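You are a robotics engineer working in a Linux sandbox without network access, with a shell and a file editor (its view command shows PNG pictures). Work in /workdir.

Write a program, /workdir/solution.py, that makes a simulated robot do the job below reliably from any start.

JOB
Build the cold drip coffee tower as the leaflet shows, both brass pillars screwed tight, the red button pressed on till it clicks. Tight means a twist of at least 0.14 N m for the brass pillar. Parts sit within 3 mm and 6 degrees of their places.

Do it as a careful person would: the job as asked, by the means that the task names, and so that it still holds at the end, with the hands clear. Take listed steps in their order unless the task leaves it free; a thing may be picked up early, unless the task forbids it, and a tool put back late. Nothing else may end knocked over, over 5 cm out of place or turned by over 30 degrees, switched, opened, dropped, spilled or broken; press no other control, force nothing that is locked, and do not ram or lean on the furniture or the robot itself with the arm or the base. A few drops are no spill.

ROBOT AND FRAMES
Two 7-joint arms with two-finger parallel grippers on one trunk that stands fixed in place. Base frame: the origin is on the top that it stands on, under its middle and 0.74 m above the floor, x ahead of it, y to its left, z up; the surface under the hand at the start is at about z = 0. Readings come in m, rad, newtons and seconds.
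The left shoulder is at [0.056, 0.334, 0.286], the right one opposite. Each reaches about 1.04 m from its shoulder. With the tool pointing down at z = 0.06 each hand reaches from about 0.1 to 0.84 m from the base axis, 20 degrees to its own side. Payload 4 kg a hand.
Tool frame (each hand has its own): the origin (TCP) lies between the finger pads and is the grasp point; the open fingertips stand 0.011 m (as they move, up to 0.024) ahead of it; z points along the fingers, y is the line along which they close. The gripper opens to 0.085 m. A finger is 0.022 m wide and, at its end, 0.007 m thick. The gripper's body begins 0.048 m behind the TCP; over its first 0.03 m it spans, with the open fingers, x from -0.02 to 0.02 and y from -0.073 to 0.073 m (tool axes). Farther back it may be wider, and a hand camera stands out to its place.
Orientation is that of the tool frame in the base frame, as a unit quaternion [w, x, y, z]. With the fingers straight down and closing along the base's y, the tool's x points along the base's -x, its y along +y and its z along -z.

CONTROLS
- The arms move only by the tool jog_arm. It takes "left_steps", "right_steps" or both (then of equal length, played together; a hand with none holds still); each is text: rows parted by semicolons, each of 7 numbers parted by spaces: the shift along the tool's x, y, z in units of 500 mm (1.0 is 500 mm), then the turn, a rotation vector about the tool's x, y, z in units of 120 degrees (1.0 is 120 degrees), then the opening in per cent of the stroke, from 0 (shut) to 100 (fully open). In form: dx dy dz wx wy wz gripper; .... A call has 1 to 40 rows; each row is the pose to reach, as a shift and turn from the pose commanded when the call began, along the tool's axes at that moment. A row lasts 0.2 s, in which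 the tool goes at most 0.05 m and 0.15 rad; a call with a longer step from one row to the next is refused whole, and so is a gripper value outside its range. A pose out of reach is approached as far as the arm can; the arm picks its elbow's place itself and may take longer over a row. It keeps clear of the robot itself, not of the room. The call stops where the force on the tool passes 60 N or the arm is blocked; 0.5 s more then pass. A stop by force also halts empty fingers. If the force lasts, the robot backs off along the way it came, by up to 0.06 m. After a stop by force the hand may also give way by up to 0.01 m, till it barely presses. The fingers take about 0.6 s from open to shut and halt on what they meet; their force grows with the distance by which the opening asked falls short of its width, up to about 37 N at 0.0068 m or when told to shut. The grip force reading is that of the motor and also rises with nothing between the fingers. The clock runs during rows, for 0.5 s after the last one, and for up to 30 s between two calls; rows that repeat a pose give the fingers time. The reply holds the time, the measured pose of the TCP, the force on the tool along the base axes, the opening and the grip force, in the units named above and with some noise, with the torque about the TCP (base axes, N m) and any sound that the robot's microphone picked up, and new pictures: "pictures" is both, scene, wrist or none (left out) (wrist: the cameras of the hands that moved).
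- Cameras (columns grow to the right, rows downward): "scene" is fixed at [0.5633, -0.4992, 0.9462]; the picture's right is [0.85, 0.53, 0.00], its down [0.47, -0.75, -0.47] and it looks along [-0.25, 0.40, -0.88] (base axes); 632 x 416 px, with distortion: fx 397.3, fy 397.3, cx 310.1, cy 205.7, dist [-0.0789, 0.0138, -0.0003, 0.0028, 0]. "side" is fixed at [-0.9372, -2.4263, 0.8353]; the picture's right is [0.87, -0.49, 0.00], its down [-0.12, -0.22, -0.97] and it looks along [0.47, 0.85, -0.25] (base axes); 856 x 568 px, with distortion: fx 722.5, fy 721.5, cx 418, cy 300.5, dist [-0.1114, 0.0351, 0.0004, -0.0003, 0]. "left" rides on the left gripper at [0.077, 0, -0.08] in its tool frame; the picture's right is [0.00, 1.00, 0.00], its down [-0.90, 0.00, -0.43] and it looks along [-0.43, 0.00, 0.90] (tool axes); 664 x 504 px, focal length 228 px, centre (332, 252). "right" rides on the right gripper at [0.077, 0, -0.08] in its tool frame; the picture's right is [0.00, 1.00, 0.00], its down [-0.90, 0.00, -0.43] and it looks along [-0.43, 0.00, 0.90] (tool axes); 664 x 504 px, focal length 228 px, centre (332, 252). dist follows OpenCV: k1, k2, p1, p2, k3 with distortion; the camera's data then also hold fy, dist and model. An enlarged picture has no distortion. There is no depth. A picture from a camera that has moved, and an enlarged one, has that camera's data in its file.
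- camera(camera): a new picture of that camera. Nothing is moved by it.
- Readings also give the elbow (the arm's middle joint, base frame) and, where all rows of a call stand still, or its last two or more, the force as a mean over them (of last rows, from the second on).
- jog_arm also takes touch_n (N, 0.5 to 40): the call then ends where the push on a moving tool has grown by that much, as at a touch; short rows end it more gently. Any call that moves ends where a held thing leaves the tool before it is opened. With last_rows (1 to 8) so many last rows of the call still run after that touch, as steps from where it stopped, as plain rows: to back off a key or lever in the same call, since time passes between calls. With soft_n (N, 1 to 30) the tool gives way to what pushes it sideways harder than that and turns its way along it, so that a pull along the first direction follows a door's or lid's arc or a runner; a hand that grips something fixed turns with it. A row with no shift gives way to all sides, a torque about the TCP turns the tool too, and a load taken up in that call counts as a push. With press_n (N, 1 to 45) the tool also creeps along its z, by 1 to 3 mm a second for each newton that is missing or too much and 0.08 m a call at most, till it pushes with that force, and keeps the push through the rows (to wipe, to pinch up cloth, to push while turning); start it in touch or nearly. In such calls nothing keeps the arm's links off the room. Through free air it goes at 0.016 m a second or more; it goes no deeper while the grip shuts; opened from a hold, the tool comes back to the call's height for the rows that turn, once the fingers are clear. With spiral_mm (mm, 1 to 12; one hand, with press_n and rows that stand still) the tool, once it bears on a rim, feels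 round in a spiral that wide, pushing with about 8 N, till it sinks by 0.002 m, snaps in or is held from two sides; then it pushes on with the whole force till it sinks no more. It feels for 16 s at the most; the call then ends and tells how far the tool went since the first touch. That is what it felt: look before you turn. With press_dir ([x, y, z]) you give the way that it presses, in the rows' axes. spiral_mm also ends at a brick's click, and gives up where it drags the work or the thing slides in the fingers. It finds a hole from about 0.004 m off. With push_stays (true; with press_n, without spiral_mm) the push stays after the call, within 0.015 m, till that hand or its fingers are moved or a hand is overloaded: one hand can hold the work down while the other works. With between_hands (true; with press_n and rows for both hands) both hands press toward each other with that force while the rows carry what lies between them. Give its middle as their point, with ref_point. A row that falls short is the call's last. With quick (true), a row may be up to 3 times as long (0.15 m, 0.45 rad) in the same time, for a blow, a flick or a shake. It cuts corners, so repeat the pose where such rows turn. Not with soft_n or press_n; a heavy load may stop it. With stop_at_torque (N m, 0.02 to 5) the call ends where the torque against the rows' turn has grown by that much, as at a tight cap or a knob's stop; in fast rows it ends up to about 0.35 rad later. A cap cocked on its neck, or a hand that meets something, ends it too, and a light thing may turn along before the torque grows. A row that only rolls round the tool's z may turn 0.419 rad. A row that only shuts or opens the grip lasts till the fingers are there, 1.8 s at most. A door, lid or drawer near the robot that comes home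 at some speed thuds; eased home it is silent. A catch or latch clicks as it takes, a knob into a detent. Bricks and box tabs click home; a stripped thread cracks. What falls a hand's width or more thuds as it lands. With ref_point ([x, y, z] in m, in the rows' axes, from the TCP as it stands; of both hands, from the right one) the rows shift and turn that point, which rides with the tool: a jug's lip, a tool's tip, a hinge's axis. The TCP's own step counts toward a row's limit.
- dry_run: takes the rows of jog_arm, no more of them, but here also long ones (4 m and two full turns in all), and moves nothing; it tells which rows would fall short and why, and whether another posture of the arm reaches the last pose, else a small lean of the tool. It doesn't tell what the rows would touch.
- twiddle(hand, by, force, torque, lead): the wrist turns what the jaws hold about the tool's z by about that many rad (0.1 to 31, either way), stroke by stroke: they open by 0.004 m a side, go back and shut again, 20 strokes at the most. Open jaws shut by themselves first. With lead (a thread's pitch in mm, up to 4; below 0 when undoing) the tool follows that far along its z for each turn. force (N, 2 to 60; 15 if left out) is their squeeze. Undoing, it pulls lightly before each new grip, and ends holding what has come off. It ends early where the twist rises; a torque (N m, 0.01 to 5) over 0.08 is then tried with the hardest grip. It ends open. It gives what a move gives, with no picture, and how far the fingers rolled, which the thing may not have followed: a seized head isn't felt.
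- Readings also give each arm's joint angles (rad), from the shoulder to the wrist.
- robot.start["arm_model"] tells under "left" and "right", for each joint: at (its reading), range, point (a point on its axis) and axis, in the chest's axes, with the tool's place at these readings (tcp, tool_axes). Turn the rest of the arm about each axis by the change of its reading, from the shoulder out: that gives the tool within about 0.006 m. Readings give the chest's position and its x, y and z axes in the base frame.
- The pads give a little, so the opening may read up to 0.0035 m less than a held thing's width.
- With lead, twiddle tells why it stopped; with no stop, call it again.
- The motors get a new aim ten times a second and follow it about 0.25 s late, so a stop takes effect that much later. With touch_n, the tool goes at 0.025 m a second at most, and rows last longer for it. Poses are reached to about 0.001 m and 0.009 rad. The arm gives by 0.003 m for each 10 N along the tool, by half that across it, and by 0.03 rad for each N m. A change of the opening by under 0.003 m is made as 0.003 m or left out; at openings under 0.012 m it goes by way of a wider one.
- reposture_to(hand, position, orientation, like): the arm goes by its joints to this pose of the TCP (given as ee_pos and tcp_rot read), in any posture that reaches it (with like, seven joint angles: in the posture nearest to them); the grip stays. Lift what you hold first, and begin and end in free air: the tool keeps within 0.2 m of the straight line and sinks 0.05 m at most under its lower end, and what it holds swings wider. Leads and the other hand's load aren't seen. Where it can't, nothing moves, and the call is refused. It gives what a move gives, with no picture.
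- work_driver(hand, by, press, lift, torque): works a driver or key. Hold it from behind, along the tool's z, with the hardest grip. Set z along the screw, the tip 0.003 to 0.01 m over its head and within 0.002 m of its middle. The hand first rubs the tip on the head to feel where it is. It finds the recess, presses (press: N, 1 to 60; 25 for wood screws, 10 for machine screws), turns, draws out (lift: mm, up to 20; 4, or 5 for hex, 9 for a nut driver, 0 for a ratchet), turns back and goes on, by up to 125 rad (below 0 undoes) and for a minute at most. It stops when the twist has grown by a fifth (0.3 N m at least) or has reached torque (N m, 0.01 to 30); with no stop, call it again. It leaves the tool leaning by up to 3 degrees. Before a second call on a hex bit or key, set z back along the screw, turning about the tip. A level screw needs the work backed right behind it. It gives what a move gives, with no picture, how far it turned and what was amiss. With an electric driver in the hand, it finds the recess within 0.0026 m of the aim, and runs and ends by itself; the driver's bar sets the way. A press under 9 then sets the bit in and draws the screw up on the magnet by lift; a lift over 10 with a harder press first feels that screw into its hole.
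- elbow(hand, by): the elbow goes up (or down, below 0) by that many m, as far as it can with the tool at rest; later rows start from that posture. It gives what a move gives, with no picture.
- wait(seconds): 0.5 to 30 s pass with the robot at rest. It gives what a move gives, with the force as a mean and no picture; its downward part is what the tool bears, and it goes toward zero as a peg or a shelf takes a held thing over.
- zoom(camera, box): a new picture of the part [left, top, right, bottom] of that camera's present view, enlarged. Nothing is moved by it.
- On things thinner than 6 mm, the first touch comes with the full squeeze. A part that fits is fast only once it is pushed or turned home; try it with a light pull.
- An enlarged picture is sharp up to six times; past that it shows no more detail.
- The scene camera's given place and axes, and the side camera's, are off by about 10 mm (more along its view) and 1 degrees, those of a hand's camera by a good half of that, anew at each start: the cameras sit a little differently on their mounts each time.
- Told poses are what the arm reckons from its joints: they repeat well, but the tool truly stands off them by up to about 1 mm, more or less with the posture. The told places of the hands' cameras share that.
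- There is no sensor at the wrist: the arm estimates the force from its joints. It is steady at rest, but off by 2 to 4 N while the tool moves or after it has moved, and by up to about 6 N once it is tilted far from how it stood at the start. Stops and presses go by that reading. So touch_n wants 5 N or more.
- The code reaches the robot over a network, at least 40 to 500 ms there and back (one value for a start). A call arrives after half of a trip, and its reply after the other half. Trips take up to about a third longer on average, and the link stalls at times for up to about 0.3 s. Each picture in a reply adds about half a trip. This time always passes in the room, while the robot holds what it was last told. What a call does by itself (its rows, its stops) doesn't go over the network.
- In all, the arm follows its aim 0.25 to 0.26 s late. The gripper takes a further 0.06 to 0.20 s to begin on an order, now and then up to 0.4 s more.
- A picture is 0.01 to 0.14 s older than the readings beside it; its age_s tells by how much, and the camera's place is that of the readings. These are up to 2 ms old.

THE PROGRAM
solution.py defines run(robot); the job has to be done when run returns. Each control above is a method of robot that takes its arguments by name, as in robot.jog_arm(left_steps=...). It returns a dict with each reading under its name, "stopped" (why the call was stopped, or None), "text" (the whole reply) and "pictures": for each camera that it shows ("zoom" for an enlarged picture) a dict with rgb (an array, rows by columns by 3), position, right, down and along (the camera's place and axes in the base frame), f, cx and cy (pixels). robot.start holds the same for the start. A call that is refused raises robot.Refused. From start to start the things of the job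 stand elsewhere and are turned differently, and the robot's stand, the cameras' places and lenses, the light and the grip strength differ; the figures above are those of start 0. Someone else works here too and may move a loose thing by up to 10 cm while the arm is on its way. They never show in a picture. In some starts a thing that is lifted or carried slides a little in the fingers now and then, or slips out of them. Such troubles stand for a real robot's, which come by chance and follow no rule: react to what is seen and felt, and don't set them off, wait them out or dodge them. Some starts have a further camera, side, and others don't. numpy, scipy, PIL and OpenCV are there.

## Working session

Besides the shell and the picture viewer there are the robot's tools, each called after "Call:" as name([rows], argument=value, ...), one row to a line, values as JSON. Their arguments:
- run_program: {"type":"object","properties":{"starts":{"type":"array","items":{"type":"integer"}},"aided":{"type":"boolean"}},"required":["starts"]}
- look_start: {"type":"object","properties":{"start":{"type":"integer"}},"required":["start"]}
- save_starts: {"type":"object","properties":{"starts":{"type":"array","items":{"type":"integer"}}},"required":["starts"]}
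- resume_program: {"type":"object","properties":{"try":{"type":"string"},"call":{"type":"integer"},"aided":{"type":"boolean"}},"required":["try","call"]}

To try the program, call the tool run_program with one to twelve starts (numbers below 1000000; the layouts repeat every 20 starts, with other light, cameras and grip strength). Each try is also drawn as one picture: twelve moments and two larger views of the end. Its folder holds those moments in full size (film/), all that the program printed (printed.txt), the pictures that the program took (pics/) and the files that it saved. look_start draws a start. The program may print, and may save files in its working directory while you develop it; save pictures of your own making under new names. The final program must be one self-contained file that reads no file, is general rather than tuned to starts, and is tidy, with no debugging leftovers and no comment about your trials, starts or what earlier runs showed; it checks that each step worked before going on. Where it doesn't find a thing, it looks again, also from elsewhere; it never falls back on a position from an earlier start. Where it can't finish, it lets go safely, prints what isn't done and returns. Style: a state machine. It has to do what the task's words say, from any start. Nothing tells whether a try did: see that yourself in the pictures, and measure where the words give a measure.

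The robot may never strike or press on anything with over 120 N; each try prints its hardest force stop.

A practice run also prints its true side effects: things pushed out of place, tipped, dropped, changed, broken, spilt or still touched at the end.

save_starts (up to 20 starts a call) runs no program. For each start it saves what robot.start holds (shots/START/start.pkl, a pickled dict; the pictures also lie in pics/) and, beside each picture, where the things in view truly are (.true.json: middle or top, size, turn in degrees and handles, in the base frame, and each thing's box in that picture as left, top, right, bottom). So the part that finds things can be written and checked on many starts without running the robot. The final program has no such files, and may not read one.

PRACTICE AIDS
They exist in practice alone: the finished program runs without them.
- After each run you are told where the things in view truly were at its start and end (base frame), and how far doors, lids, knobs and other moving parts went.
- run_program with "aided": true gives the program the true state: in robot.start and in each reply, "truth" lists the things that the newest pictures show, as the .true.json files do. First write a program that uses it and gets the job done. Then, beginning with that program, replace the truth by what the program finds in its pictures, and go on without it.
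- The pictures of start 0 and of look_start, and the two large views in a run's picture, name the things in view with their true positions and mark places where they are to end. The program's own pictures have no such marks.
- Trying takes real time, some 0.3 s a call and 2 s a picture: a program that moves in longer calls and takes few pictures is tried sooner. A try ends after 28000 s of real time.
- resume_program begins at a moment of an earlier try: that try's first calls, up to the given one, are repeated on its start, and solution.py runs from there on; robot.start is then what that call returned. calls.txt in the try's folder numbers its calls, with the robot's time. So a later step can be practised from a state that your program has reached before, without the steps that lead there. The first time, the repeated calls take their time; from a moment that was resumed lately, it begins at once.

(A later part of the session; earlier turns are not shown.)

```bash
cd /workdir; cat src/a_geometry* src/b_chain* src/c_s*
```

```text
import copy
import enum
import itertools
from typing import NamedTuple

import cv2
import numpy as np
from scipy.spatial import ConvexHull, cKDTree
from scipy.spatial.transform import Rotation

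MM = 1e-3
EX, EY, UP = np.eye(3)
POINTING_DOWN = np.diag([-1.0, 1.0, -1.0])


# ------------------------------------------------------------------ geometry

def unit(v):
    v = np.asarray(v, float)
    return v / np.maximum(norm(v), 1e-12)[..., None]


def norm(v):
    return np.sqrt(np.einsum("...i,...i", v, v))


def turn(vector):
    """The rotation matrix (or matrices) of a rotation vector."""
    return Rotation.from_rotvec(vector).as_matrix()


def turn_vector(matrix):
    return Rotation.from_matrix(matrix).as_rotvec()


def wrap(angle, period=2 * np.pi):
    return (angle + period / 2) % period - period / 2


def angle_between(a, b):
    return float(np.arccos(np.clip(unit(a) @ unit(b), -1, 1)))


def shortest_turn(a, b):
    """The least rotation that takes direction a to direction b."""
    across = np.cross(a, b)
    if norm(across) < 1e-9:
        across = np.cross(a, EX if abs(unit(a)[0]) < 0.9 else EY)
    return turn(unit(across) * angle_between(a, b))


def heading(angle):
    return np.array([np.cos(angle), np.sin(angle), 0.0])


def ground_grid(low, high, step):
    """Points at z = 0 between two corners, as rows by columns by 3."""
    x, y = (np.arange(a, b + step / 2, step) for a, b in zip(low, high))
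    return np.stack(np.meshgrid(x, y, [0.0], indexing="ij"), axis=-1)[:, :, 0]


class Pose:
    """A rigid frame: origin p and axes R (as columns)."""

    def __init__(self, p=(0, 0, 0), R=None):
        self.p = np.array(p, float)
        self.R = np.eye(3) if R is None else np.array(R, float)

    def __mul__(self, other):
        return Pose(self.p + self.R @ other.p, self.R @ other.R)

    def inverse(self):
        return Pose(-self.R.T @ self.p, self.R.T)

    def apply(self, points):
        return np.asarray(points, float) @ self.R.T + self.p

    def local(self, points):
        return (np.asarray(points, float) - self.p) @ self.R

    def moved(self, shift):
        return Pose(self.p + shift, self.R)

    def lifted(self, height):
        return self.moved(UP * height)

    def turned(self, vector, about=None):
        about = self.p if about is None else about
        rotation = turn(vector)
        return Pose(about + rotation @ (self.p - about), rotation @ self.R)

    @property
    def axis(self):
        return self.R[:, 2]

    @property
    def yaw(self):
        return float(np.arctan2(self.R[1, 0], self.R[0, 0]))

    @property
    def tilt(self):
        return angle_between(self.axis, UP)


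def upright(p, yaw=0.0):
    return Pose(p, turn(UP * yaw))


def tool_axes(yaw, lean=0.0):
    """Fingers down, the camera looking toward yaw; lean tips the fingers that way too."""
    return turn(UP * yaw) @ turn(-EY * lean) @ POINTING_DOWN


# ---------------------------------------------------------------- kinematics

class Chain:
    """Forward and inverse kinematics of one arm, from the model that the robot gives."""

    def __init__(self, model, chest):
        self.points = chest.apply(model["point"])
        self.axes = unit(np.array(model["axis"]) @ chest.R.T)
        self.tool = chest * Pose(model["tcp"], Rotation.from_matrix(np.array(model["tool_axes"]).T).as_matrix())
        self.limits = np.array(model["range"])
        points, axes, p, R = self.forward(-np.array([model["at"]]))
        self.points, self.axes, self.tool = points[0], axes[0], Pose(p[0], R[0])
        self.signs = np.sign(self.axes.sum(axis=1))
        self.shoulder = np.append(self.points[0, :2], self.points[1, 2])
        self.upper, self.fore = np.diff(self.points[[1, 3, 5], 2])
        self.hand = self.tool.p[2] - self.points[5, 2]

    def forward(self, q):
        """For postures q (n by 7): the joints' points and axes, the tool's place and axes."""
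        n = len(q)
        turns = turn((q[:, :, None] * self.axes).reshape(-1, 3)).reshape(n, 7, 3, 3)
        R, t = np.tile(np.eye(3), (n, 1, 1)), np.zeros((n, 3))
        points, axes = np.empty((n, 7, 3)), np.empty((n, 7, 3))
        for j in range(7):
            points[:, j] = R @ self.points[j] + t
            axes[:, j] = R @ self.axes[j]
            R = R @ turns[:, j]
            t = points[:, j] - R @ self.points[j]
        return points, axes, R @ self.tool.p + t, R @ self.tool.R

    def step(self, q, p, R):
        """One least-motion step of postures q toward a pose, as the arm itself makes it."""
        points, axes, at, now = self.forward(q)
        twist = R @ now.transpose(0, 2, 1)
        error = np.hstack([p - at, (twist[:, [2, 0, 1], [1, 2, 0]] - twist[:, [1, 2, 0], [2, 0, 1]]) / 2])
        J = np.concatenate([np.cross(axes, at[:, None] - points), axes], axis=2)
        gain = np.linalg.solve(J.transpose(0, 2, 1) @ J + 1e-5 * np.eye(6), error[:, :, None])
        return q + (J @ gain)[:, :, 0], norm(error)

    def follow(self, q, poses):
        """The postures that the arm takes along the poses, or None where it loses them."""
        q, postures = np.array([q], float), []
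        for pose in poses:
            for _ in range(3):
                q, error = self.step(q, pose.p, pose.R)
                if error[0] < 0.004:
                    break
            else:
                return None
            postures.append(q[0])
        return np.array(postures)

    def postures(self, pose):
        """Postures that reach the pose, for a range of elbow places."""
        reach = pose.p - self.hand * pose.axis - self.shoulder
        span = norm(reach)
        if not abs(self.upper - self.fore) + 0.05 < span < self.upper + self.fore - 0.015:
            return np.zeros((0, 7))
        along = reach / span
        side = unit(np.cross(UP + 1e-3 * EX, along))
        swivel = np.radians(np.arange(-100, 101, 12.5))[:, None]
        out = np.cos(swivel) * np.cross(along, side) + np.sin(swivel) * side
        ahead = (self.upper ** 2 - self.fore ** 2 + span ** 2) / (2 * span)
        elbow = ahead * along + np.sqrt(self.upper ** 2 - ahead ** 2) * out
        upper, fore = unit(elbow), unit(reach - elbow)
        hinge = unit(np.cross(upper, fore))
        first = self._euler(np.stack([np.cross(hinge, upper), hinge, upper], axis=2))
        last = self._euler(np.stack([np.cross(hinge, fore), hinge, fore], axis=1) @ pose.R @ self.tool.R.T)
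        bend = np.arccos(np.sum(upper * fore, axis=1))[:, None]
        q = np.hstack([first, bend, last])
        flipped = q * [1, -1, 1, 1, 1, 1, 1] + [np.pi, 0, np.pi, 0, 0, 0, 0]
        q = wrap(np.vstack([q, flipped]) * self.signs)
        for _ in range(3):
            q, error = self.step(q, pose.p, pose.R)
        return q[(error < 0.003) & (self.margin(q) > 0.05)]

    def margin(self, q):
        return np.minimum(q - self.limits[:, 0], self.limits[:, 1] - q).min(axis=-1)

    @staticmethod
    def _euler(R):
        """The angles of a z, y, z joint triple."""
        return np.stack([np.arctan2(R[:, 1, 2], R[:, 0, 2]), np.arccos(np.clip(R[:, 2, 2], -1, 1)),
                         np.arctan2(R[:, 2, 1], -R[:, 2, 0])], axis=1)


# -------------------------------------------------------------------- shapes

FULL_OPENING = 0.0853


def finger_reach(opening):
    """How far the finger tips stand ahead of the TCP."""
    return 0.0105 + np.sqrt(0.0575 ** 2 - (0.037 - (FULL_OPENING - opening) / 2) ** 2) - 0.044


def gripper_blocks(opening):
    """Convex blocks (as corners in the tool frame) that cover the gripper as its camera sees it."""
    y, z = opening / 2 / MM, finger_reach(opening) / MM
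    slabs = [(11.6, [(y - 0.3, z), (y + 7.2, z), (y + 7.2, z - 38), (y - 0.3, z - 38)]),
             (8.5, [(y + 6, z - 5), (y + 14.5, z - 7), (y + 14.5, z - 40), (y + 6, z - 40)]),
             (14.5, [(y + 0.5, z - 36), (y + 15, z - 33), (y + 34, z - 48), (y + 0.5, z - 48)]),
             (20.5, [(y + 0.5, z - 47), (y + 36, z - 47), (y + 36, z - 62), (40, -90), (5, -90)])]
    blocks = [[(x, side * b, c) for x in (-half, half) for b, c in corners]
              for half, corners in slabs for side in (1, -1)]
    blocks.append([(x, b, c) for x, c in ((-12, -47), (12, -47), (38, -72), (-38, -72)) for b in (-32, 32)])
    return [np.array(block) * MM for block in blocks]


def hand_boxes(opening):
    """Boxes (middles and half sizes in the tool frame) that hold all of the hand; the first four are a finger."""
    y, z = opening / 2 / MM, finger_reach(opening) / MM
    finger = [(-11.5, 11.5, y, y + 7.2, z - 38, z), (-8.5, 8.5, y, y + 14.5, z - 40, z - 5),
              (-15, 15, y, y + 34, z - 48, z - 31), (-21, 21, y, y + 36, z - 62, z - 47)]
    mirrored = [(a, b, -d, -c, e, f) for a, b, c, d, e, f in finger]
    body = [(-21, 21, -65 - y / 4, 65 + y / 4, -100, -48), (-38, 38, -38, 38, -150, -68),
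            (36, 99, -15, 15, -127, -84), (35, 82, -45, 45, -175, -140), (-47, 47, -47, 47, -350, -140)]
    bounds = np.reshape(finger + mirrored + body, (-1, 3, 2)) * MM
    return bounds.mean(axis=2), np.diff(bounds, axis=2)[:, :, 0] / 2


def box_corners(middles, halves):
    return middles[:, None] + halves[:, None] * (2 * np.array(list(np.ndindex(2, 2, 2))) - 1)


def hand_corners(pose, opening):
    return pose.apply(box_corners(*hand_boxes(opening)).reshape(-1, 3))


def swept(flat, angles):
    """Points or directions given as (radial, axial), swung round the z axis by the angles."""
    flat, angles = np.broadcast_arrays(np.asarray(flat, float), np.asarray(angles, float)[..., None])
    angles = angles[..., 0]
    return np.stack([flat[..., 0] * np.cos(angles), flat[..., 0] * np.sin(angles), flat[..., 1]], axis=-1)


def spread(length, spacing, least=1):
    """Evenly spaced shares (0 to 1) of a length."""
    count = max(least, int(round(length / spacing)))
    return (np.arange(count) + 0.5) / count


def some(rows, count):
    """At most so many of the rows, taken evenly."""
    return rows[np.linspace(0, len(rows) - 1, min(count, len(rows))).astype(int)]


class Lathe:
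    """A turned surface: its outline is a run of radius, height (mm) with the material on its left."""

    def __init__(self, *outline, at=0):
        self.outline = np.reshape(outline, (-1, 2)) * MM
        self.at = EX * at * MM
        self.starts, self.runs = self.outline[:-1], np.diff(self.outline, axis=0)
        self.normals = unit(self.runs[:, ::-1] * [1, -1])

    def creases(self):
        """Along the sharp edges: point, tangent and the normals of the two faces that meet there."""
        for corner, before, after in zip(self.starts[1:], self.normals, self.normals[1:]):
            if before @ after < 0.95:
                angles = 2 * np.pi * spread(corner[0] + 0.012, 0.001)
                yield np.stack([swept(corner, angles) + self.at, swept((1, 0), angles + np.pi / 2),
                                swept(before, angles), swept(after, angles)], axis=1)

    def limbs(self, eye):
        """The same along the lines where the round faces turn away from the eye."""
        x, y, z = eye - self.at
        for start, run, normal in zip(self.starts, self.runs, self.normals):
            if normal[0] < 0.3 or norm(run) < 0.003:
                continue
            cosine = (start[0] - normal[1] * (z - start[1]) / normal[0]) / max(np.hypot(x, y), 1e-6)
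            if abs(cosine) < 0.97:
                angles = np.arctan2(y, x) + np.arccos(cosine) * np.array([[1], [-1]])
                points = swept(start + spread(norm(run), 0.003)[:, None] * run, angles) + self.at
                rows = np.broadcast_arrays(points, swept(unit(run), angles), *[swept(normal, angles)] * 2)
                yield np.stack(rows, axis=2).reshape(-1, 4, 3)

    def faces(self):
        """Points all over the surface, with their normals."""
        for start, run, normal in zip(self.starts, self.runs, self.normals):
            for share in spread(norm(run), 0.005, least=int(norm(run) > 0.002)):
                place = start + share * run
                angles = 2 * np.pi * spread(2 * np.pi * place[0], 0.005, least=6)
                yield np.stack([swept(place, angles) + self.at, swept(normal, angles)], axis=1)

    def blocks(self, points, eye):
        """Whether the surface lies between each of the points and the eye."""
        p, d = (points - self.at).T[:, :, None], (eye - points).T[:, :, None]
        (r, z), (dr, dz) = self.starts.T, self.runs.T
        u, v = r * dz + (p[2] - z) * dr, d[2] * dr
        a = (d[0] ** 2 + d[1] ** 2) * dz ** 2 - v ** 2 + 1e-30
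        b = (p[0] * d[0] + p[1] * d[1]) * dz ** 2 - u * v
        gap = (u * d[0] - v * p[0]) ** 2 + (u * d[1] - v * p[1]) ** 2 - (dz * (p[0] * d[1] - p[1] * d[0])) ** 2
        hit = np.zeros(gap.shape, bool)
        for sign in (1, -1):
            t = (sign * dz * np.sqrt(np.abs(gap)) - b) / a
            x, y, height = p + np.clip(t, 0, 1) * d
            beside = np.hypot(np.hypot(x, y) - r - dr / 2, height - z - dz / 2)
            hit |= (gap >= 0) & (t > 0) & (t < 1) & (beside <= np.hypot(dr, dz) / 2)
        return hit.any(axis=1)


class Slab:
    """A board, given in mm, with round holes (place along it, radius)."""

    def __init__(self, length, width, thickness, holes=()):
        self.half = np.array([length, width, thickness]) * MM / 2
        self.middle = UP * self.half[2]
        self.holes = np.reshape(holes, (-1, 2)) * MM
        self.spacing = self.half.max() / 13

    def creases(self):
        for along, a, b in ((EX, EY, UP), (EY, UP, EX), (UP, EX, EY)):
            shares = 2 * spread(2 * along @ self.half, self.spacing) - 1
            for first, second in ((a, b), (b, -a), (-a, -b), (-b, a)):
                points = self.middle + (first + second + shares[:, None] * along) * self.half
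                yield np.stack(np.broadcast_arrays(points, along, first, second), axis=1)
        top = 2 * self.half[2] / MM
        for at, r in self.holes / MM:
            yield from Lathe(r + 1, top, r, top, r, 0, r + 1, 0, at=at).creases()

    def limbs(self, eye):
        return ()

    def faces(self):
        for normal, a, b in ((EX, EY, UP), (EY, UP, EX), (UP, EX, EY)):
            s, t = (2 * spread(2 * axis @ self.half, 1.2 * self.spacing) - 1 for axis in (a, b))
            grid = (s[:, None, None] * a + t[:, None] * b).reshape(-1, 3)
            for side in (normal, -normal):
                points = self.middle + (grid + side) * self.half
                yield np.stack(np.broadcast_arrays(points[~self._in_hole(points).any(axis=1)], side), axis=1)

    def blocks(self, points, eye):
        d = eye - points + 1e-12
        ends = (self.middle + self.half * [[[1]], [[-1]]] - points) / d
        enter, leave = np.maximum(ends.min(axis=0).max(axis=1), 0), np.minimum(ends.max(axis=0).min(axis=1), 1)
        through = self._in_hole(points + enter[:, None] * d) & self._in_hole(points + leave[:, None] * d)
        return (enter < leave) & ~through.any(axis=1)

    def _in_hole(self, points):
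        return np.hypot(points[:, :1] - self.holes[:, 0], points[:, 1:2]) < self.holes[:, 1]


class Shape:
    """The form of a thing in its own frame: z up from the middle of its underside."""

    def __init__(self, *bodies, clear=False):
        self.bodies, self.clear = bodies, clear
        self.creases = np.concatenate([rows for body in bodies for rows in body.creases()])
        self.faces = np.concatenate([rows for body in bodies for rows in body.faces()])
        self.clouds = [np.concatenate([rows[:, 0] for rows in (*body.creases(), *body.faces())]) for body in bodies]
        self.points = np.concatenate(self.clouds)
        self.height = self.points[:, 2].max()
        self.radius = norm(self.points[:, :2]).max()
        self.middle = UP * self.height / 2
        self.size = norm(self.points - self.middle).max()
        self.round = isinstance(bodies[0], Lathe)

    def blocks(self, points, eye):
        return np.any([body.blocks(points, eye) for body in self.bodies], axis=0)

    def outside(self, points):
        """How far the points lie beside the shape's outline, seen along its axis."""
        if self.round:
            return norm(points[..., :2]) - self.radius
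        return np.max(np.abs(points[..., :2]) - self.bodies[0].half[:2], axis=-1)

    def edges(self, eye):
        """The edges that the eye sees: points, tangents, outward directions and how surely each shows."""
        rows = np.concatenate([self.creases] + [rows for body in self.bodies for rows in body.limbs(eye)])
        points, tangents, first, second = rows.transpose(1, 0, 2)
        outward = unit(first + second)
        facing = np.sum(rows[:, 2:] * unit(eye - points)[:, None], axis=2)
        bend = np.sum(first * second, axis=1)
        weights = np.where(facing.min(axis=1) < 1e-3, 1.0, np.where(bend < 0.3, 0.5, 0.25))
        hidden = self.blocks(points + 0.15 * MM * outward, eye)
        weights = np.where(hidden, 0.25 * (self.clear & (bend < 0.3)), weights)
        return [a[weights > 0] for a in (points, tangents, outward, weights)]

    def skin(self, eye):
        """Points on the faces that the eye sees."""
        points, normals = self.faces.transpose(1, 0, 2)
        points = some((points + 0.15 * MM * normals)[np.sum(normals * unit(eye - points), axis=1) > 0.3], 60)
        return points[~self.blocks(points, eye)]

    def fallen_tilts(self):
        """The tilts from upright in which the shape can lie on a flat top."""
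        if not self.round:
            return []
        outline = self.bodies[0].outline
        corners = np.vstack([outline, outline * [-1, 1]]) - [0, self.faces[:, 0, 2].mean()]
        corners = corners[ConvexHull(corners).vertices]
        tilts = []
        for a, b in zip(corners, np.roll(corners, -1, axis=0)):
            along = unit(b - a)
            if along[1] > -1e-6 and along[0] < 0.999 and norm(b - a) > 0.007 and a @ along < 0.002 > -b @ along:
                tilts.append(abs(np.arctan2(along[1], along[0])))
        return tilts


SPAN = 58
SHAPES = {
    "leaflet": Shape(Slab(297, 420, 1)),
    "mat": Shape(Slab(230, 290, 8)),
    "socket": Shape(Lathe(0, 0, 11.5, 0, 11.5, 24, 3, 24, 3, 1, 0, 1)),
    "stand": Shape(Lathe(0, 0, 11.5, 0, 11.5, 24, 2.6, 24, 2.6, 85, 0, 85)),
    "ring": Shape(Lathe(0, 0, 14.1, 0, 14.1, 12, 5.4, 12, 5.4, 1, 0, 1)),
    "base": Shape(Slab(156.8, 88, 18), Lathe(35, 18, 33.5, 18, 33.5, 20.3, 30.4, 20.3, 30.4, 18, 29, 18),
                  *[Lathe(10, 18, 8.9, 18, 8.9, 99.5, 8.3, 100, 4, 100, 4, 119.2, 3, 121, 0, 121, at=x)
                    for x in (-SPAN, SPAN)]),
    "coaster": Shape(Lathe(0, 0, 28.2, 0, 29, 0.8, 29, 9, 26, 9, 25.5, 6.2, 0, 6.2)),
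    "carafe": Shape(Lathe(0, 0, 23.6, 0, 24.6, 1, 24.6, 4.5, 28, 10, 28, 36.4, 21.5, 49, 21.5, 56, 19, 56, 19, 50,
                          25.5, 37, 25.5, 9, 22.7, 4, 0, 4), clear=True),
    "collar": Shape(Lathe(12, 0, 16.5, 0, 17.9, 1.4, 17.9, 6, 23, 6, 23, 14, 6.9, 14, 6.9, 0, 12, 0)),
    "deck": Shape(Slab(152, 60, 8, [(0, 21.2), (-SPAN, 4.5), (SPAN, 4.5)])),
    "pillar": Shape(Lathe(0, 18, 4.35, 18, 4.35, 0, 9, 0, 9, 65.8, 8, 66.8, 4, 66.8, 4, 86, 3.1, 87, 0, 87)),
    "chamber": Shape(Lathe(0, 0, 18.8, 0, 20.5, 2, 20.5, 14, 26, 14, 26, 18, 21, 18, 21, 52, 18.5, 52, 18.5, 4,
                           0, 4), clear=True),
    "filter": Shape(Lathe(0, 0, 16, 0, 17, 1, 17, 4, 2.45, 4, 2.45, 32, 5, 32, 6, 33, 6, 43, 4.8, 44, 0, 44)),
    "spreader": Shape(Lathe(0, 5, 13.5, 5, 13.5, 0, 16.3, 0, 17.8, 1.5, 17.8, 6, 23, 6, 23, 13, 22, 14, 0, 14)),
    "finial": Shape(Lathe(0, 14, 4.35, 14, 4.35, 0, 8.5, 0, 9, 0.5, 9, 13.6, 8, 19, 3, 23, 0, 23)),
    "seat": Shape(Lathe(0, 0, 3, 0, 5, 2, 5, 12, 19.5, 12, 20.7, 13.3, 20.7, 22.2, 27, 22.2, 27, 26.2, 10, 26.2,
                        10, 39, 8.8, 40, 4.2, 40, 3.2, 38.5, 3.2, 20, 0, 20)),
    "rod": Shape(Lathe(0, 0, 2.6, 0, 2.6, 85, 0, 85)),
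    "tank": Shape(Lathe(20, 0, 27, 0, 29, 2, 29, 46, 26.9, 46, 26.9, 4, 10.8, 4, 10.8, 0, 20, 0), clear=True),
    "lid": Shape(Lathe(12, 6, 22, 6, 22, 0, 24.8, 0, 25.9, 1.4, 25.9, 7, 29, 7, 29, 10.4, 9.8, 10.4, 9.8, 20.4,
                       4.4, 20.4, 3.4, 19.4, 3.4, 7, 4.4, 6, 12, 6)),
    "button": Shape(Lathe(0, 10, 2.9, 10, 2.9, 0, 8, 0, 8, 8.7, 7, 10, 8, 11.2, 8, 14, 6, 16, 0, 16)),
}

# Each kind's colour (lightness, red against green, green against blue) in the shade and in the sheen,
# and how far it may stray from the line between them.
GREY = (0.065, 0.02)
BLACK = (4.15, *GREY), (4.5, *GREY), (0.22, 0.05, 0.04)
WALNUT = (4.4, 0.232, 0.125), (4.95, 0.185, 0.06), (0.18, 0.045, 0.025)
WOOD = (4.7, 0.215, 0.16), (5.0, 0.215, 0.155), (0.3, 0.04, 0.035)
COLOURS = {
    "leaflet": ((5.3, 0.08, 0.04), (5.5, 0.08, 0.04), (0.2, 0.04, 0.04)),
    "mat": ((4.9, *GREY), (5.1, *GREY), (0.25, 0.04, 0.03)),
    "socket": ((4.65, *GREY), (5.0, *GREY), (0.25, 0.04, 0.03)),
    "stand": ((4.65, *GREY), (5.0, *GREY), (0.25, 0.04, 0.03)),
    "ring": ((4.75, *GREY), (5.1, *GREY), (0.25, 0.04, 0.03)),
    "base": ((4.35, *GREY), (4.7, *GREY), (0.2, 0.04, 0.035)),
    "coaster": ((4.9, 0.275, 0.22), (5.2, 0.265, 0.21), (0.25, 0.04, 0.03)),
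    "carafe": ((4.85, 0.07, 0.06), (5.15, 0.07, 0.06), (0.25, 0.07, 0.05)),
    "collar": ((4.65, 0.68, 0.175), (5.0, 0.68, 0.175), (0.3, 0.14, 0.07)),
    "deck": WALNUT,
    "pillar": ((4.45, 0.2, 0.28), (4.85, 0.25, 0.42), (0.4, 0.07, 0.09)),
    "chamber": ((4.45, 0.37, 0.25), (4.75, 0.37, 0.25), (0.25, 0.1, 0.08)),
    "filter": ((4.9, *GREY), (5.4, *GREY), (0.35, 0.05, 0.04)),
    "spreader": ((5.45, 0.078, 0.035), (5.6, 0.078, 0.035), (0.2, 0.05, 0.04)),
    "finial": BLACK,
    "seat": BLACK,
    "rod": ((4.6, 0.085, 0.045), (5.2, 0.07, 0.03), (0.3, 0.06, 0.05)),
    "tank": ((4.5, -0.1, -0.045), (4.85, -0.1, -0.045), (0.3, 0.1, 0.06)),
    "lid": WALNUT,
    "button": ((4.4, 0.64, 0.04), (4.75, 0.6, 0.04), (0.35, 0.2, 0.07)),
}
```

```bash
cd /workdir; cat src/d_vision* src/e_fit*
```

```text
# -------------------------------------------------------------------- vision

FAR = 9.0
HAND_CAMERA = Pose((0.077, 0, -0.08), Rotation.from_matrix(
    np.array([[0, 1, 0], [-0.9026, 0, -0.4305], [-0.4305, 0, 0.9026]]).T).as_matrix())

# Edges of one half of the open gripper, in mm along the tool's axes: start, end, dark side, samples.
GRIPPER_EDGES = (
    ((-10.63, 42.65, 1.7), (-10.63, 42.65, -24.4), (0, 1, 0), 14),
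    ((-10.63, 42.85, -26.38), (-10.63, 44.45, -26.38), (0, 0, 1), 2),
    ((11.43, 43.97, 4.7), (11.43, 43.97, -24.8), (0, -1, 0), 12),
    ((11.43, 49.13, -5.3), (11.43, 49.13, -24.8), (0, 1, 0), 10),
    ((10.29, 43.65, 8.7), (10.29, 44.65, 8.7), (0, 0, -1), 3),
    ((10.65, 8.86, -48.54), (10.65, 14.33, -48.54), (0, 0, -1), 6),
    ((10.65, 6.68, -48.86), (10.65, 1.18, -50.34), (0, 0, -1), 5),
    ((10.65, 15.33, -48.94), (10.65, 15.33, -50.54), (0, -1, 0), 3),
)


def sample(image, uv, interpolation=cv2.INTER_LINEAR):
    """The image's values at the pixel places uv (rows by columns by 2)."""
    return cv2.remap(image, (uv - 0.5).astype(np.float32), None, interpolation, borderMode=cv2.BORDER_REPLICATE)


class View:
    """A picture of a hand's camera, with the camera's true place and the hand that is in its way."""

    def __init__(self, picture, mount=None, opening=FULL_OPENING, gain=1.0, robot_blocks=()):
        axes = np.array([picture["right"], picture["down"], picture["along"]], float).T
        self.told = Pose(picture["position"], Rotation.from_matrix(axes).as_matrix())
        self.tool = self.told * HAND_CAMERA.inverse()
        self.camera = self.told * (mount or Pose())
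        self.f = float(picture["f"])
        self.centre = np.array([picture["cx"], picture["cy"]], float)
        self.rgb = np.asarray(picture["rgb"])
        self.size = np.array(self.rgb.shape[1::-1])
        self.free = self.depth_before([*map(self.tool.apply, gripper_blocks(opening)), *robot_blocks])
        red, green, blue = cv2.split(np.log(self.rgb * np.float32(gain) + np.float32(25)))
        tones = cv2.merge([(red + green + blue) / 3, 0.9 * (red - green), 0.6 * (green - blue)])
        self.tones = cv2.GaussianBlur(tones, (0, 0), 0.8)
        slope = norm(self.tones[::4, 2::4] - self.tones[::4, :-2:4]) / 2
        self.grain = float(np.percentile(slope, 40)) + 0.001
        self._tensors = {}

    def project(self, points):
        local = self.camera.local(points)
        return self.centre + self.f * local[..., :2] / np.maximum(local[..., 2:], 1e-3)

    def ray(self, uv):
        flat = (np.asarray(uv, float) - self.centre) / self.f
        return np.concatenate([flat, np.ones(flat.shape[:-1] + (1,))], axis=-1) @ self.camera.R.T

    def pixel_size(self, point):
        return max(self.camera.local(point)[2], 0.03) / self.f

    def shows(self, uv, border=3):
        return np.all((uv > border) & (uv < self.size - border), axis=-1)

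    def hides(self, points):
        """Which of the points lie behind the robot."""
        uv = np.clip(self.project(points), 0, self.size - 1).astype(int)
        return self.camera.local(points)[..., 2] > self.free[uv[..., 1], uv[..., 0]]

    def depth_before(self, blocks):
        """For each pixel, how far the camera sees before one of the convex blocks is in the way."""
        depth = np.full(self.rgb.shape[:2], FAR, np.float32)
        nearest = [float(self.camera.local(corners)[:, 2].min()) for corners in blocks]
        for i in np.argsort(nearest)[::-1]:
            corners = blocks[i][self.camera.local(blocks[i])[:, 2] > 0.01]
            if len(corners) > 2:
                hull = cv2.convexHull(np.clip(self.project(corners), -20000, 20000).astype(np.int32))
                cv2.fillConvexPoly(depth, hull, nearest[i])
        return depth

    def masked(self, thing):
        """The same view, with all left out that lies behind the thing."""
        view = copy.copy(self)
        view.free = np.minimum(self.free, self.depth_before([thing.pose.apply(thing.shape.points)]))
        return view

    def shifted(self, shift):
        view = copy.copy(self)
        view.camera = self.camera.moved(shift)
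        return view

    def edge_tensor(self, blur):
        """Per pixel the strength and doubled direction of the edge there, as two bytes."""
        blur = 1.4 ** round(np.log(blur) / np.log(1.4))
        if blur not in self._tensors:
            self._tensors[blur] = edge_tensor(cv2.GaussianBlur(self.tones, (0, 0), blur),
                                              (2.5 * self.grain / blur + 0.012) / np.hypot(blur, 1))
        return self._tensors[blur]


def edge_tensor(tones, floor):
    gx = cv2.Sobel(tones, cv2.CV_32F, 1, 0, scale=1 / 8)
    gy = cv2.Sobel(tones, cv2.CV_32F, 0, 1, scale=1 / 8)
    total = np.ones((1, 3), np.float32)
    xx, yy, xy = (cv2.transform(a * b, total) for a, b in ((gx, gx), (gy, gy), (gx, gy)))
    power = xx + yy + 1e-12
    strength = np.sqrt(power)
    gain = strength / (strength + np.float32(floor)) / power
    return np.uint8(128.5 + 127 * cv2.merge([(xx - yy) * gain, 2 * xy * gain]))


def likeness(tones, colour):
    """How near (0 to 1) the tones come to a colour."""
    shade, sheen, stray = np.float32(colour)
    offset, run = (tones - shade) / stray, (sheen - shade) / stray
    offset -= np.clip(offset @ run / (run @ run), 0, 1)[..., None] * run
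    return np.exp(-0.5 * np.sum(offset ** 2, axis=-1))


def edge_response(tensor, uv, normals):
    """How plainly (-1 to 1) edges with these normals show at the places uv."""
    x, y = normals.T
    first, second = cv2.split((sample(tensor, uv) - np.float32(128)) / 127)
    return first * (x * x - y * y) + second * (2 * x * y)


def image_normals(view, points, tangents):
    uv = view.project(points)
    along = unit(view.project(points + 1e-4 * tangents) - uv)
    return uv, np.stack([-along[:, 1], along[:, 0]], axis=1)


def find_edges(view, uv, normals, reach, brightening=False):
    """For each place, how far along its normal the likeliest edge lies (pixels), and how plain it is."""
    step = 0.5 if reach < 8 else 1.0
    offsets = np.arange(-np.ceil(reach) - 3, np.ceil(reach) + 3.01, step)
    across = normals[:, None, ::-1] * [-1, 1]
    line = uv[:, None] + offsets[:, None] * normals[:, None]
    profile = sum(sample(view.tones, line + k * across, cv2.INTER_CUBIC) for k in (-1.5, 0, 1.5)) / 3
    span = int(round(1 / step))
    slope = (profile[:, 2 * span:] - profile[:, :-2 * span]) / 2
    slope = np.maximum(slope[:, :, 0], 0) if brightening else norm(slope)
    offsets = offsets[span:-span][1:-1]
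    before, here, after = slope[:, :-2], slope[:, 1:-1], slope[:, 2:]
    plain = here ** 2 / (here ** 2 + (2.5 * view.grain) ** 2)
    merit = ((here >= before) & (here > after)) * plain * here ** 0.35 * np.exp(-(offsets / reach) ** 2)
    best = np.argmax(merit, axis=1)[:, None]
    a, b, c, plain, merit = (np.take_along_axis(v, best, 1)[:, 0] for v in (before, here, after, plain, merit))
    found = offsets[best[:, 0]] + step * np.clip(0.5 * (a - c) / np.minimum(a - 2 * b + c, -1e-9), -1, 1)
    return found, plain * (merit > 0) * (np.abs(found) < 1.5 * reach)


def edge_jacobian(view, points, normals, pivot):
    """How the points move along their image normals with a shift, and a turn about the pivot."""
    local = view.camera.local(points)
    inward = -np.sum(normals * local[:, :2], axis=1) / local[:, 2]
    pull = (np.column_stack([normals, inward]) * view.f / local[:, 2:]) @ view.camera.R.T
    return np.hstack([pull, np.cross(points - pivot, pull)])


def calibrate(views):
    """The camera's offset from its told place, from pictures that show the hand's own open fingers."""
    rows = [(np.array(a) + t * np.subtract(b, a), np.subtract(b, a), dark)
            for a, b, dark, count in GRIPPER_EDGES for t in np.linspace(0, 1, count)]
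    half = np.array(rows, float) * MM
    points, tangents, dark = np.concatenate([half, half * [1, -1, 1]]).transpose(1, 0, 2)

    def outline(view, mount):
        view.camera = view.told * mount
        placed = view.tool.apply(points)
        uv, normals = image_normals(view, placed, unit(tangents) @ view.tool.R.T)
        darker = view.project(view.tool.apply(points + 0.1 * dark)) - uv
        return placed, uv, -normals * np.sign(np.sum(darker * normals, axis=1))[:, None]

    steps = np.arange(-18, 18.1, 1.2) * MM
    shifts = np.stack(np.meshgrid(steps, steps, steps), axis=-1).reshape(-1, 3)
    score = 0
    for view in views:
        placed, _, normals = outline(view, Pose())
        light = cv2.GaussianBlur(view.tones[:, :, 0].copy(), (0, 0), 0.011 * view.f)
        slope = cv2.merge([cv2.Sobel(light, cv2.CV_32F, 1, 0), cv2.Sobel(light, cv2.CV_32F, 0, 1)])
        places = (view.project(placed - (part @ view.told.R.T)[:, None]) for part in np.split(shifts, len(steps)))
        score += view.f * np.concatenate([np.sum(np.sum(sample(slope, uv) * normals, axis=2) * view.shows(uv, 0), axis=1)
                                          for uv in places])
    mount = Pose(shifts[np.argmax(score)])
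    for reach in (5, 4, 3, 2, 1.5, 1.2, 1, 1, 1):
        stiffness = np.diag([0, 0, 0] + [(reach / np.radians(1.5)) ** 2] * 3)
        A, b, fitting = stiffness + np.eye(6), stiffness @ np.append(np.zeros(3), -turn_vector(mount.R)), []
        for view in views:
            placed, uv, normals = outline(view, mount)
            pixels = reach * view.f / 228
            found, plain = find_edges(view, uv, normals, pixels, brightening=True)
            weight = plain * view.shows(uv) / (1 + (found / (0.3 * pixels)) ** 2) / 0.3 ** 2
            J = -edge_jacobian(view, placed, normals, view.camera.p) @ np.kron(np.eye(2), view.told.R)
            A, b = A + J.T @ (J * weight[:, None]), b + J.T @ (weight * found)
            fitting.append(np.mean((np.abs(found) < 0.004 * view.f) & (plain > 0.3)))
        change = np.linalg.solve(A, b)
        mount = Pose(mount.p + change[:3], turn(change[3:]) @ mount.R)
    return mount, float(np.mean(fitting))


def white_balance(view):
    """The gains of red, green and blue that give the table's wood its known colour."""
    table = ground_grid((0.05, -0.5), (0.62, 0.5), 0.01).reshape(-1, 3)
    table = table[view.shows(view.project(table)) & ~view.hides(table)]
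    rgb = sample(view.rgb, view.project(table)[None])[0] + 1.0
    warmth = np.log(rgb[:, 0] / rgb[:, 2])
    return np.array([140, 105, 75]) / np.median(rgb[warmth > np.mean(np.percentile(warmth, [15, 90]))], axis=0)


# ------------------------------------------------------------- fitting shapes

SIZE_ERROR = 0.4 * MM


class Thing:
    """A shape at a pose."""

    def __init__(self, kind, pose):
        self.kind, self.shape, self.pose = kind, SHAPES[kind], pose

    @property
    def middle(self):
        return self.pose.apply(self.shape.middle)

    @property
    def bottom(self):
        return self.pose.apply(self.shape.points)[:, 2].min()

    @property
    def top(self):
        return self.pose.apply(self.shape.points)[:, 2].max()

    def at(self, pose):
        return Thing(self.kind, pose)

    def covers(self, points, eye):
        """Which of the points this thing hides from the eye."""
        rays, middle = eye - points, self.middle - points
        along = np.clip(np.sum(middle * rays, axis=1) / np.sum(rays * rays, axis=1), 0, 1)
        near = norm(middle - along[:, None] * rays) < self.shape.size
        if near.any():
            near[near] = self.shape.blocks(self.pose.local(points[near]), self.pose.local(eye))
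        return near


def in_sight(view, points, others):
    """For each point: 1 in plain sight, less behind glass, 0 where it is hidden or out of the picture."""
    sight = 1.0 * (view.shows(view.project(points)) & ~view.hides(points))
    for other in others:
        sight[other.covers(points, view.camera.p)] *= 0.2 * other.shape.clear
    return sight


def seen_edges(view, thing, others=(), focus=None):
    """The thing's edges that the view should show, in the thing's frame: points, tangents, weights.

    A focus is a point of the thing and a radius; edges beyond it are left out.
    """
    points, tangents, outward, weights = thing.shape.edges(thing.pose.local(view.camera.p))
    weights = weights * in_sight(view, thing.pose.apply(points + 0.3 * MM * outward), others)
    if focus:
        weights = weights * (norm(points - focus[0]) < focus[1])
    return points[weights > 0], tangents[weights > 0], weights[weights > 0]


def snap(thing, views, leeway, others, focus):
    """The shift (in units of the leeway) at which the thing's edges show best, and the step of that search."""
    spans = np.maximum(norm(leeway[:3, :3].T), 1e-9)
    step = max(spans.max() / 5, 0.4 * MM)
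    grid = np.meshgrid(*[np.arange(-int(2.2 * span / step), int(2.2 * span / step) + 1) * step / span for span in spans])
    grid = np.stack(grid, axis=-1).reshape(-1, 3)
    score = -0.008 * np.sum(grid ** 2, axis=1)
    for view in views:
        points, tangents, weights = (some(rows, 150) for rows in seen_edges(view, thing, others, focus))
        if len(points) > 3:
            points = thing.pose.apply(points)
            normals = image_normals(view, points, tangents @ thing.pose.R.T)[1]
            tensor = view.edge_tensor(max(1, 0.5 * step / view.pixel_size(points[0])))
            responses = [edge_response(tensor, view.project(points + shifts[:, None]), normals) @ weights
                         for shifts in np.array_split(grid @ leeway[:3, :3].T, 1 + len(grid) // 500)]
            score += np.concatenate(responses) / (weights.sum() + 10)
    return grid[np.argmax(score)], step


def fit(thing, views, leeway, others=(), focus=None):
    """The thing, moved so that its edges lie on those of the pictures.

    The leeway's columns are the moves (shift, then turn about its middle) that its pose is likely off by.
    The thing may also look a little larger or smaller than its shape says.
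    """
    def placed(amounts):
        change = leeway @ amounts
        return thing.at(thing.pose.turned(change[3:], thing.middle).moved(change[:3]))

    shift, step = snap(thing, views, leeway, others, focus)
    moved = np.append(shift, np.zeros(3))
    pixels = [view.pixel_size(thing.middle) for view in views]
    finest = max(1.3 * min(pixels), 0.3 * MM)
    widest = max(1.5 * step, thing.shape.size * norm(leeway[3:].T).max(), finest)
    for width in np.append(np.geomspace(widest, finest, 4), finest):
        A, b, now = np.eye(7), np.append(-moved, 0), placed(moved)
        pull = b.copy()
        for view, pixel in zip(views, pixels):
            points, tangents, weights = seen_edges(view, now, others, focus)
            if len(points) < 4:
                continue
            points, span = now.pose.apply(points), max(width / pixel, 1.3)
            uv, normals = image_normals(view, points, tangents @ now.pose.R.T)
            found, plain = find_edges(view, uv, normals, span)
            J, swelling = edge_jacobian(view, points, normals, now.middle), points - points.mean(axis=0)
            J = np.column_stack([J @ leeway, np.sum(J[:, :3] * swelling, axis=1) * SIZE_ERROR / norm(swelling).mean()])
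            noise = np.hypot(0.5 * span, 0.3 * MM / pixel) * np.sqrt(1 + weights @ plain / 40)
            change = np.zeros(7)
            for _ in range(3):
                trust = weights * plain / (1 + ((found - J @ change) / (0.4 * span)) ** 2) / noise ** 2
                here = J.T @ (J * trust[:, None]), J.T @ (trust * found)
                change = np.linalg.solve(np.eye(7) + here[0], here[1] + pull)
            A, b = A + here[0], b + here[1]
        moved = moved + np.linalg.solve(A, b)[:6]
    return placed(moved)


def leeway_of(shift, tilt=0.0, spin=0.0, axes=np.eye(3), lever=np.zeros(3)):
    """The leeway of a pose: shifts (m) along the axes, turns (rad) about the first two and the third.

    The lever leads from the point about which the thing turns to its middle.
    """
    leeway = np.kron(np.eye(2), axes) * np.concatenate([np.broadcast_to(shift, 3), np.broadcast_to(tilt, 2), [spin]])
    leeway[:3, 3:] = np.cross(leeway[3:, 3:].T, lever).T
    return leeway
```

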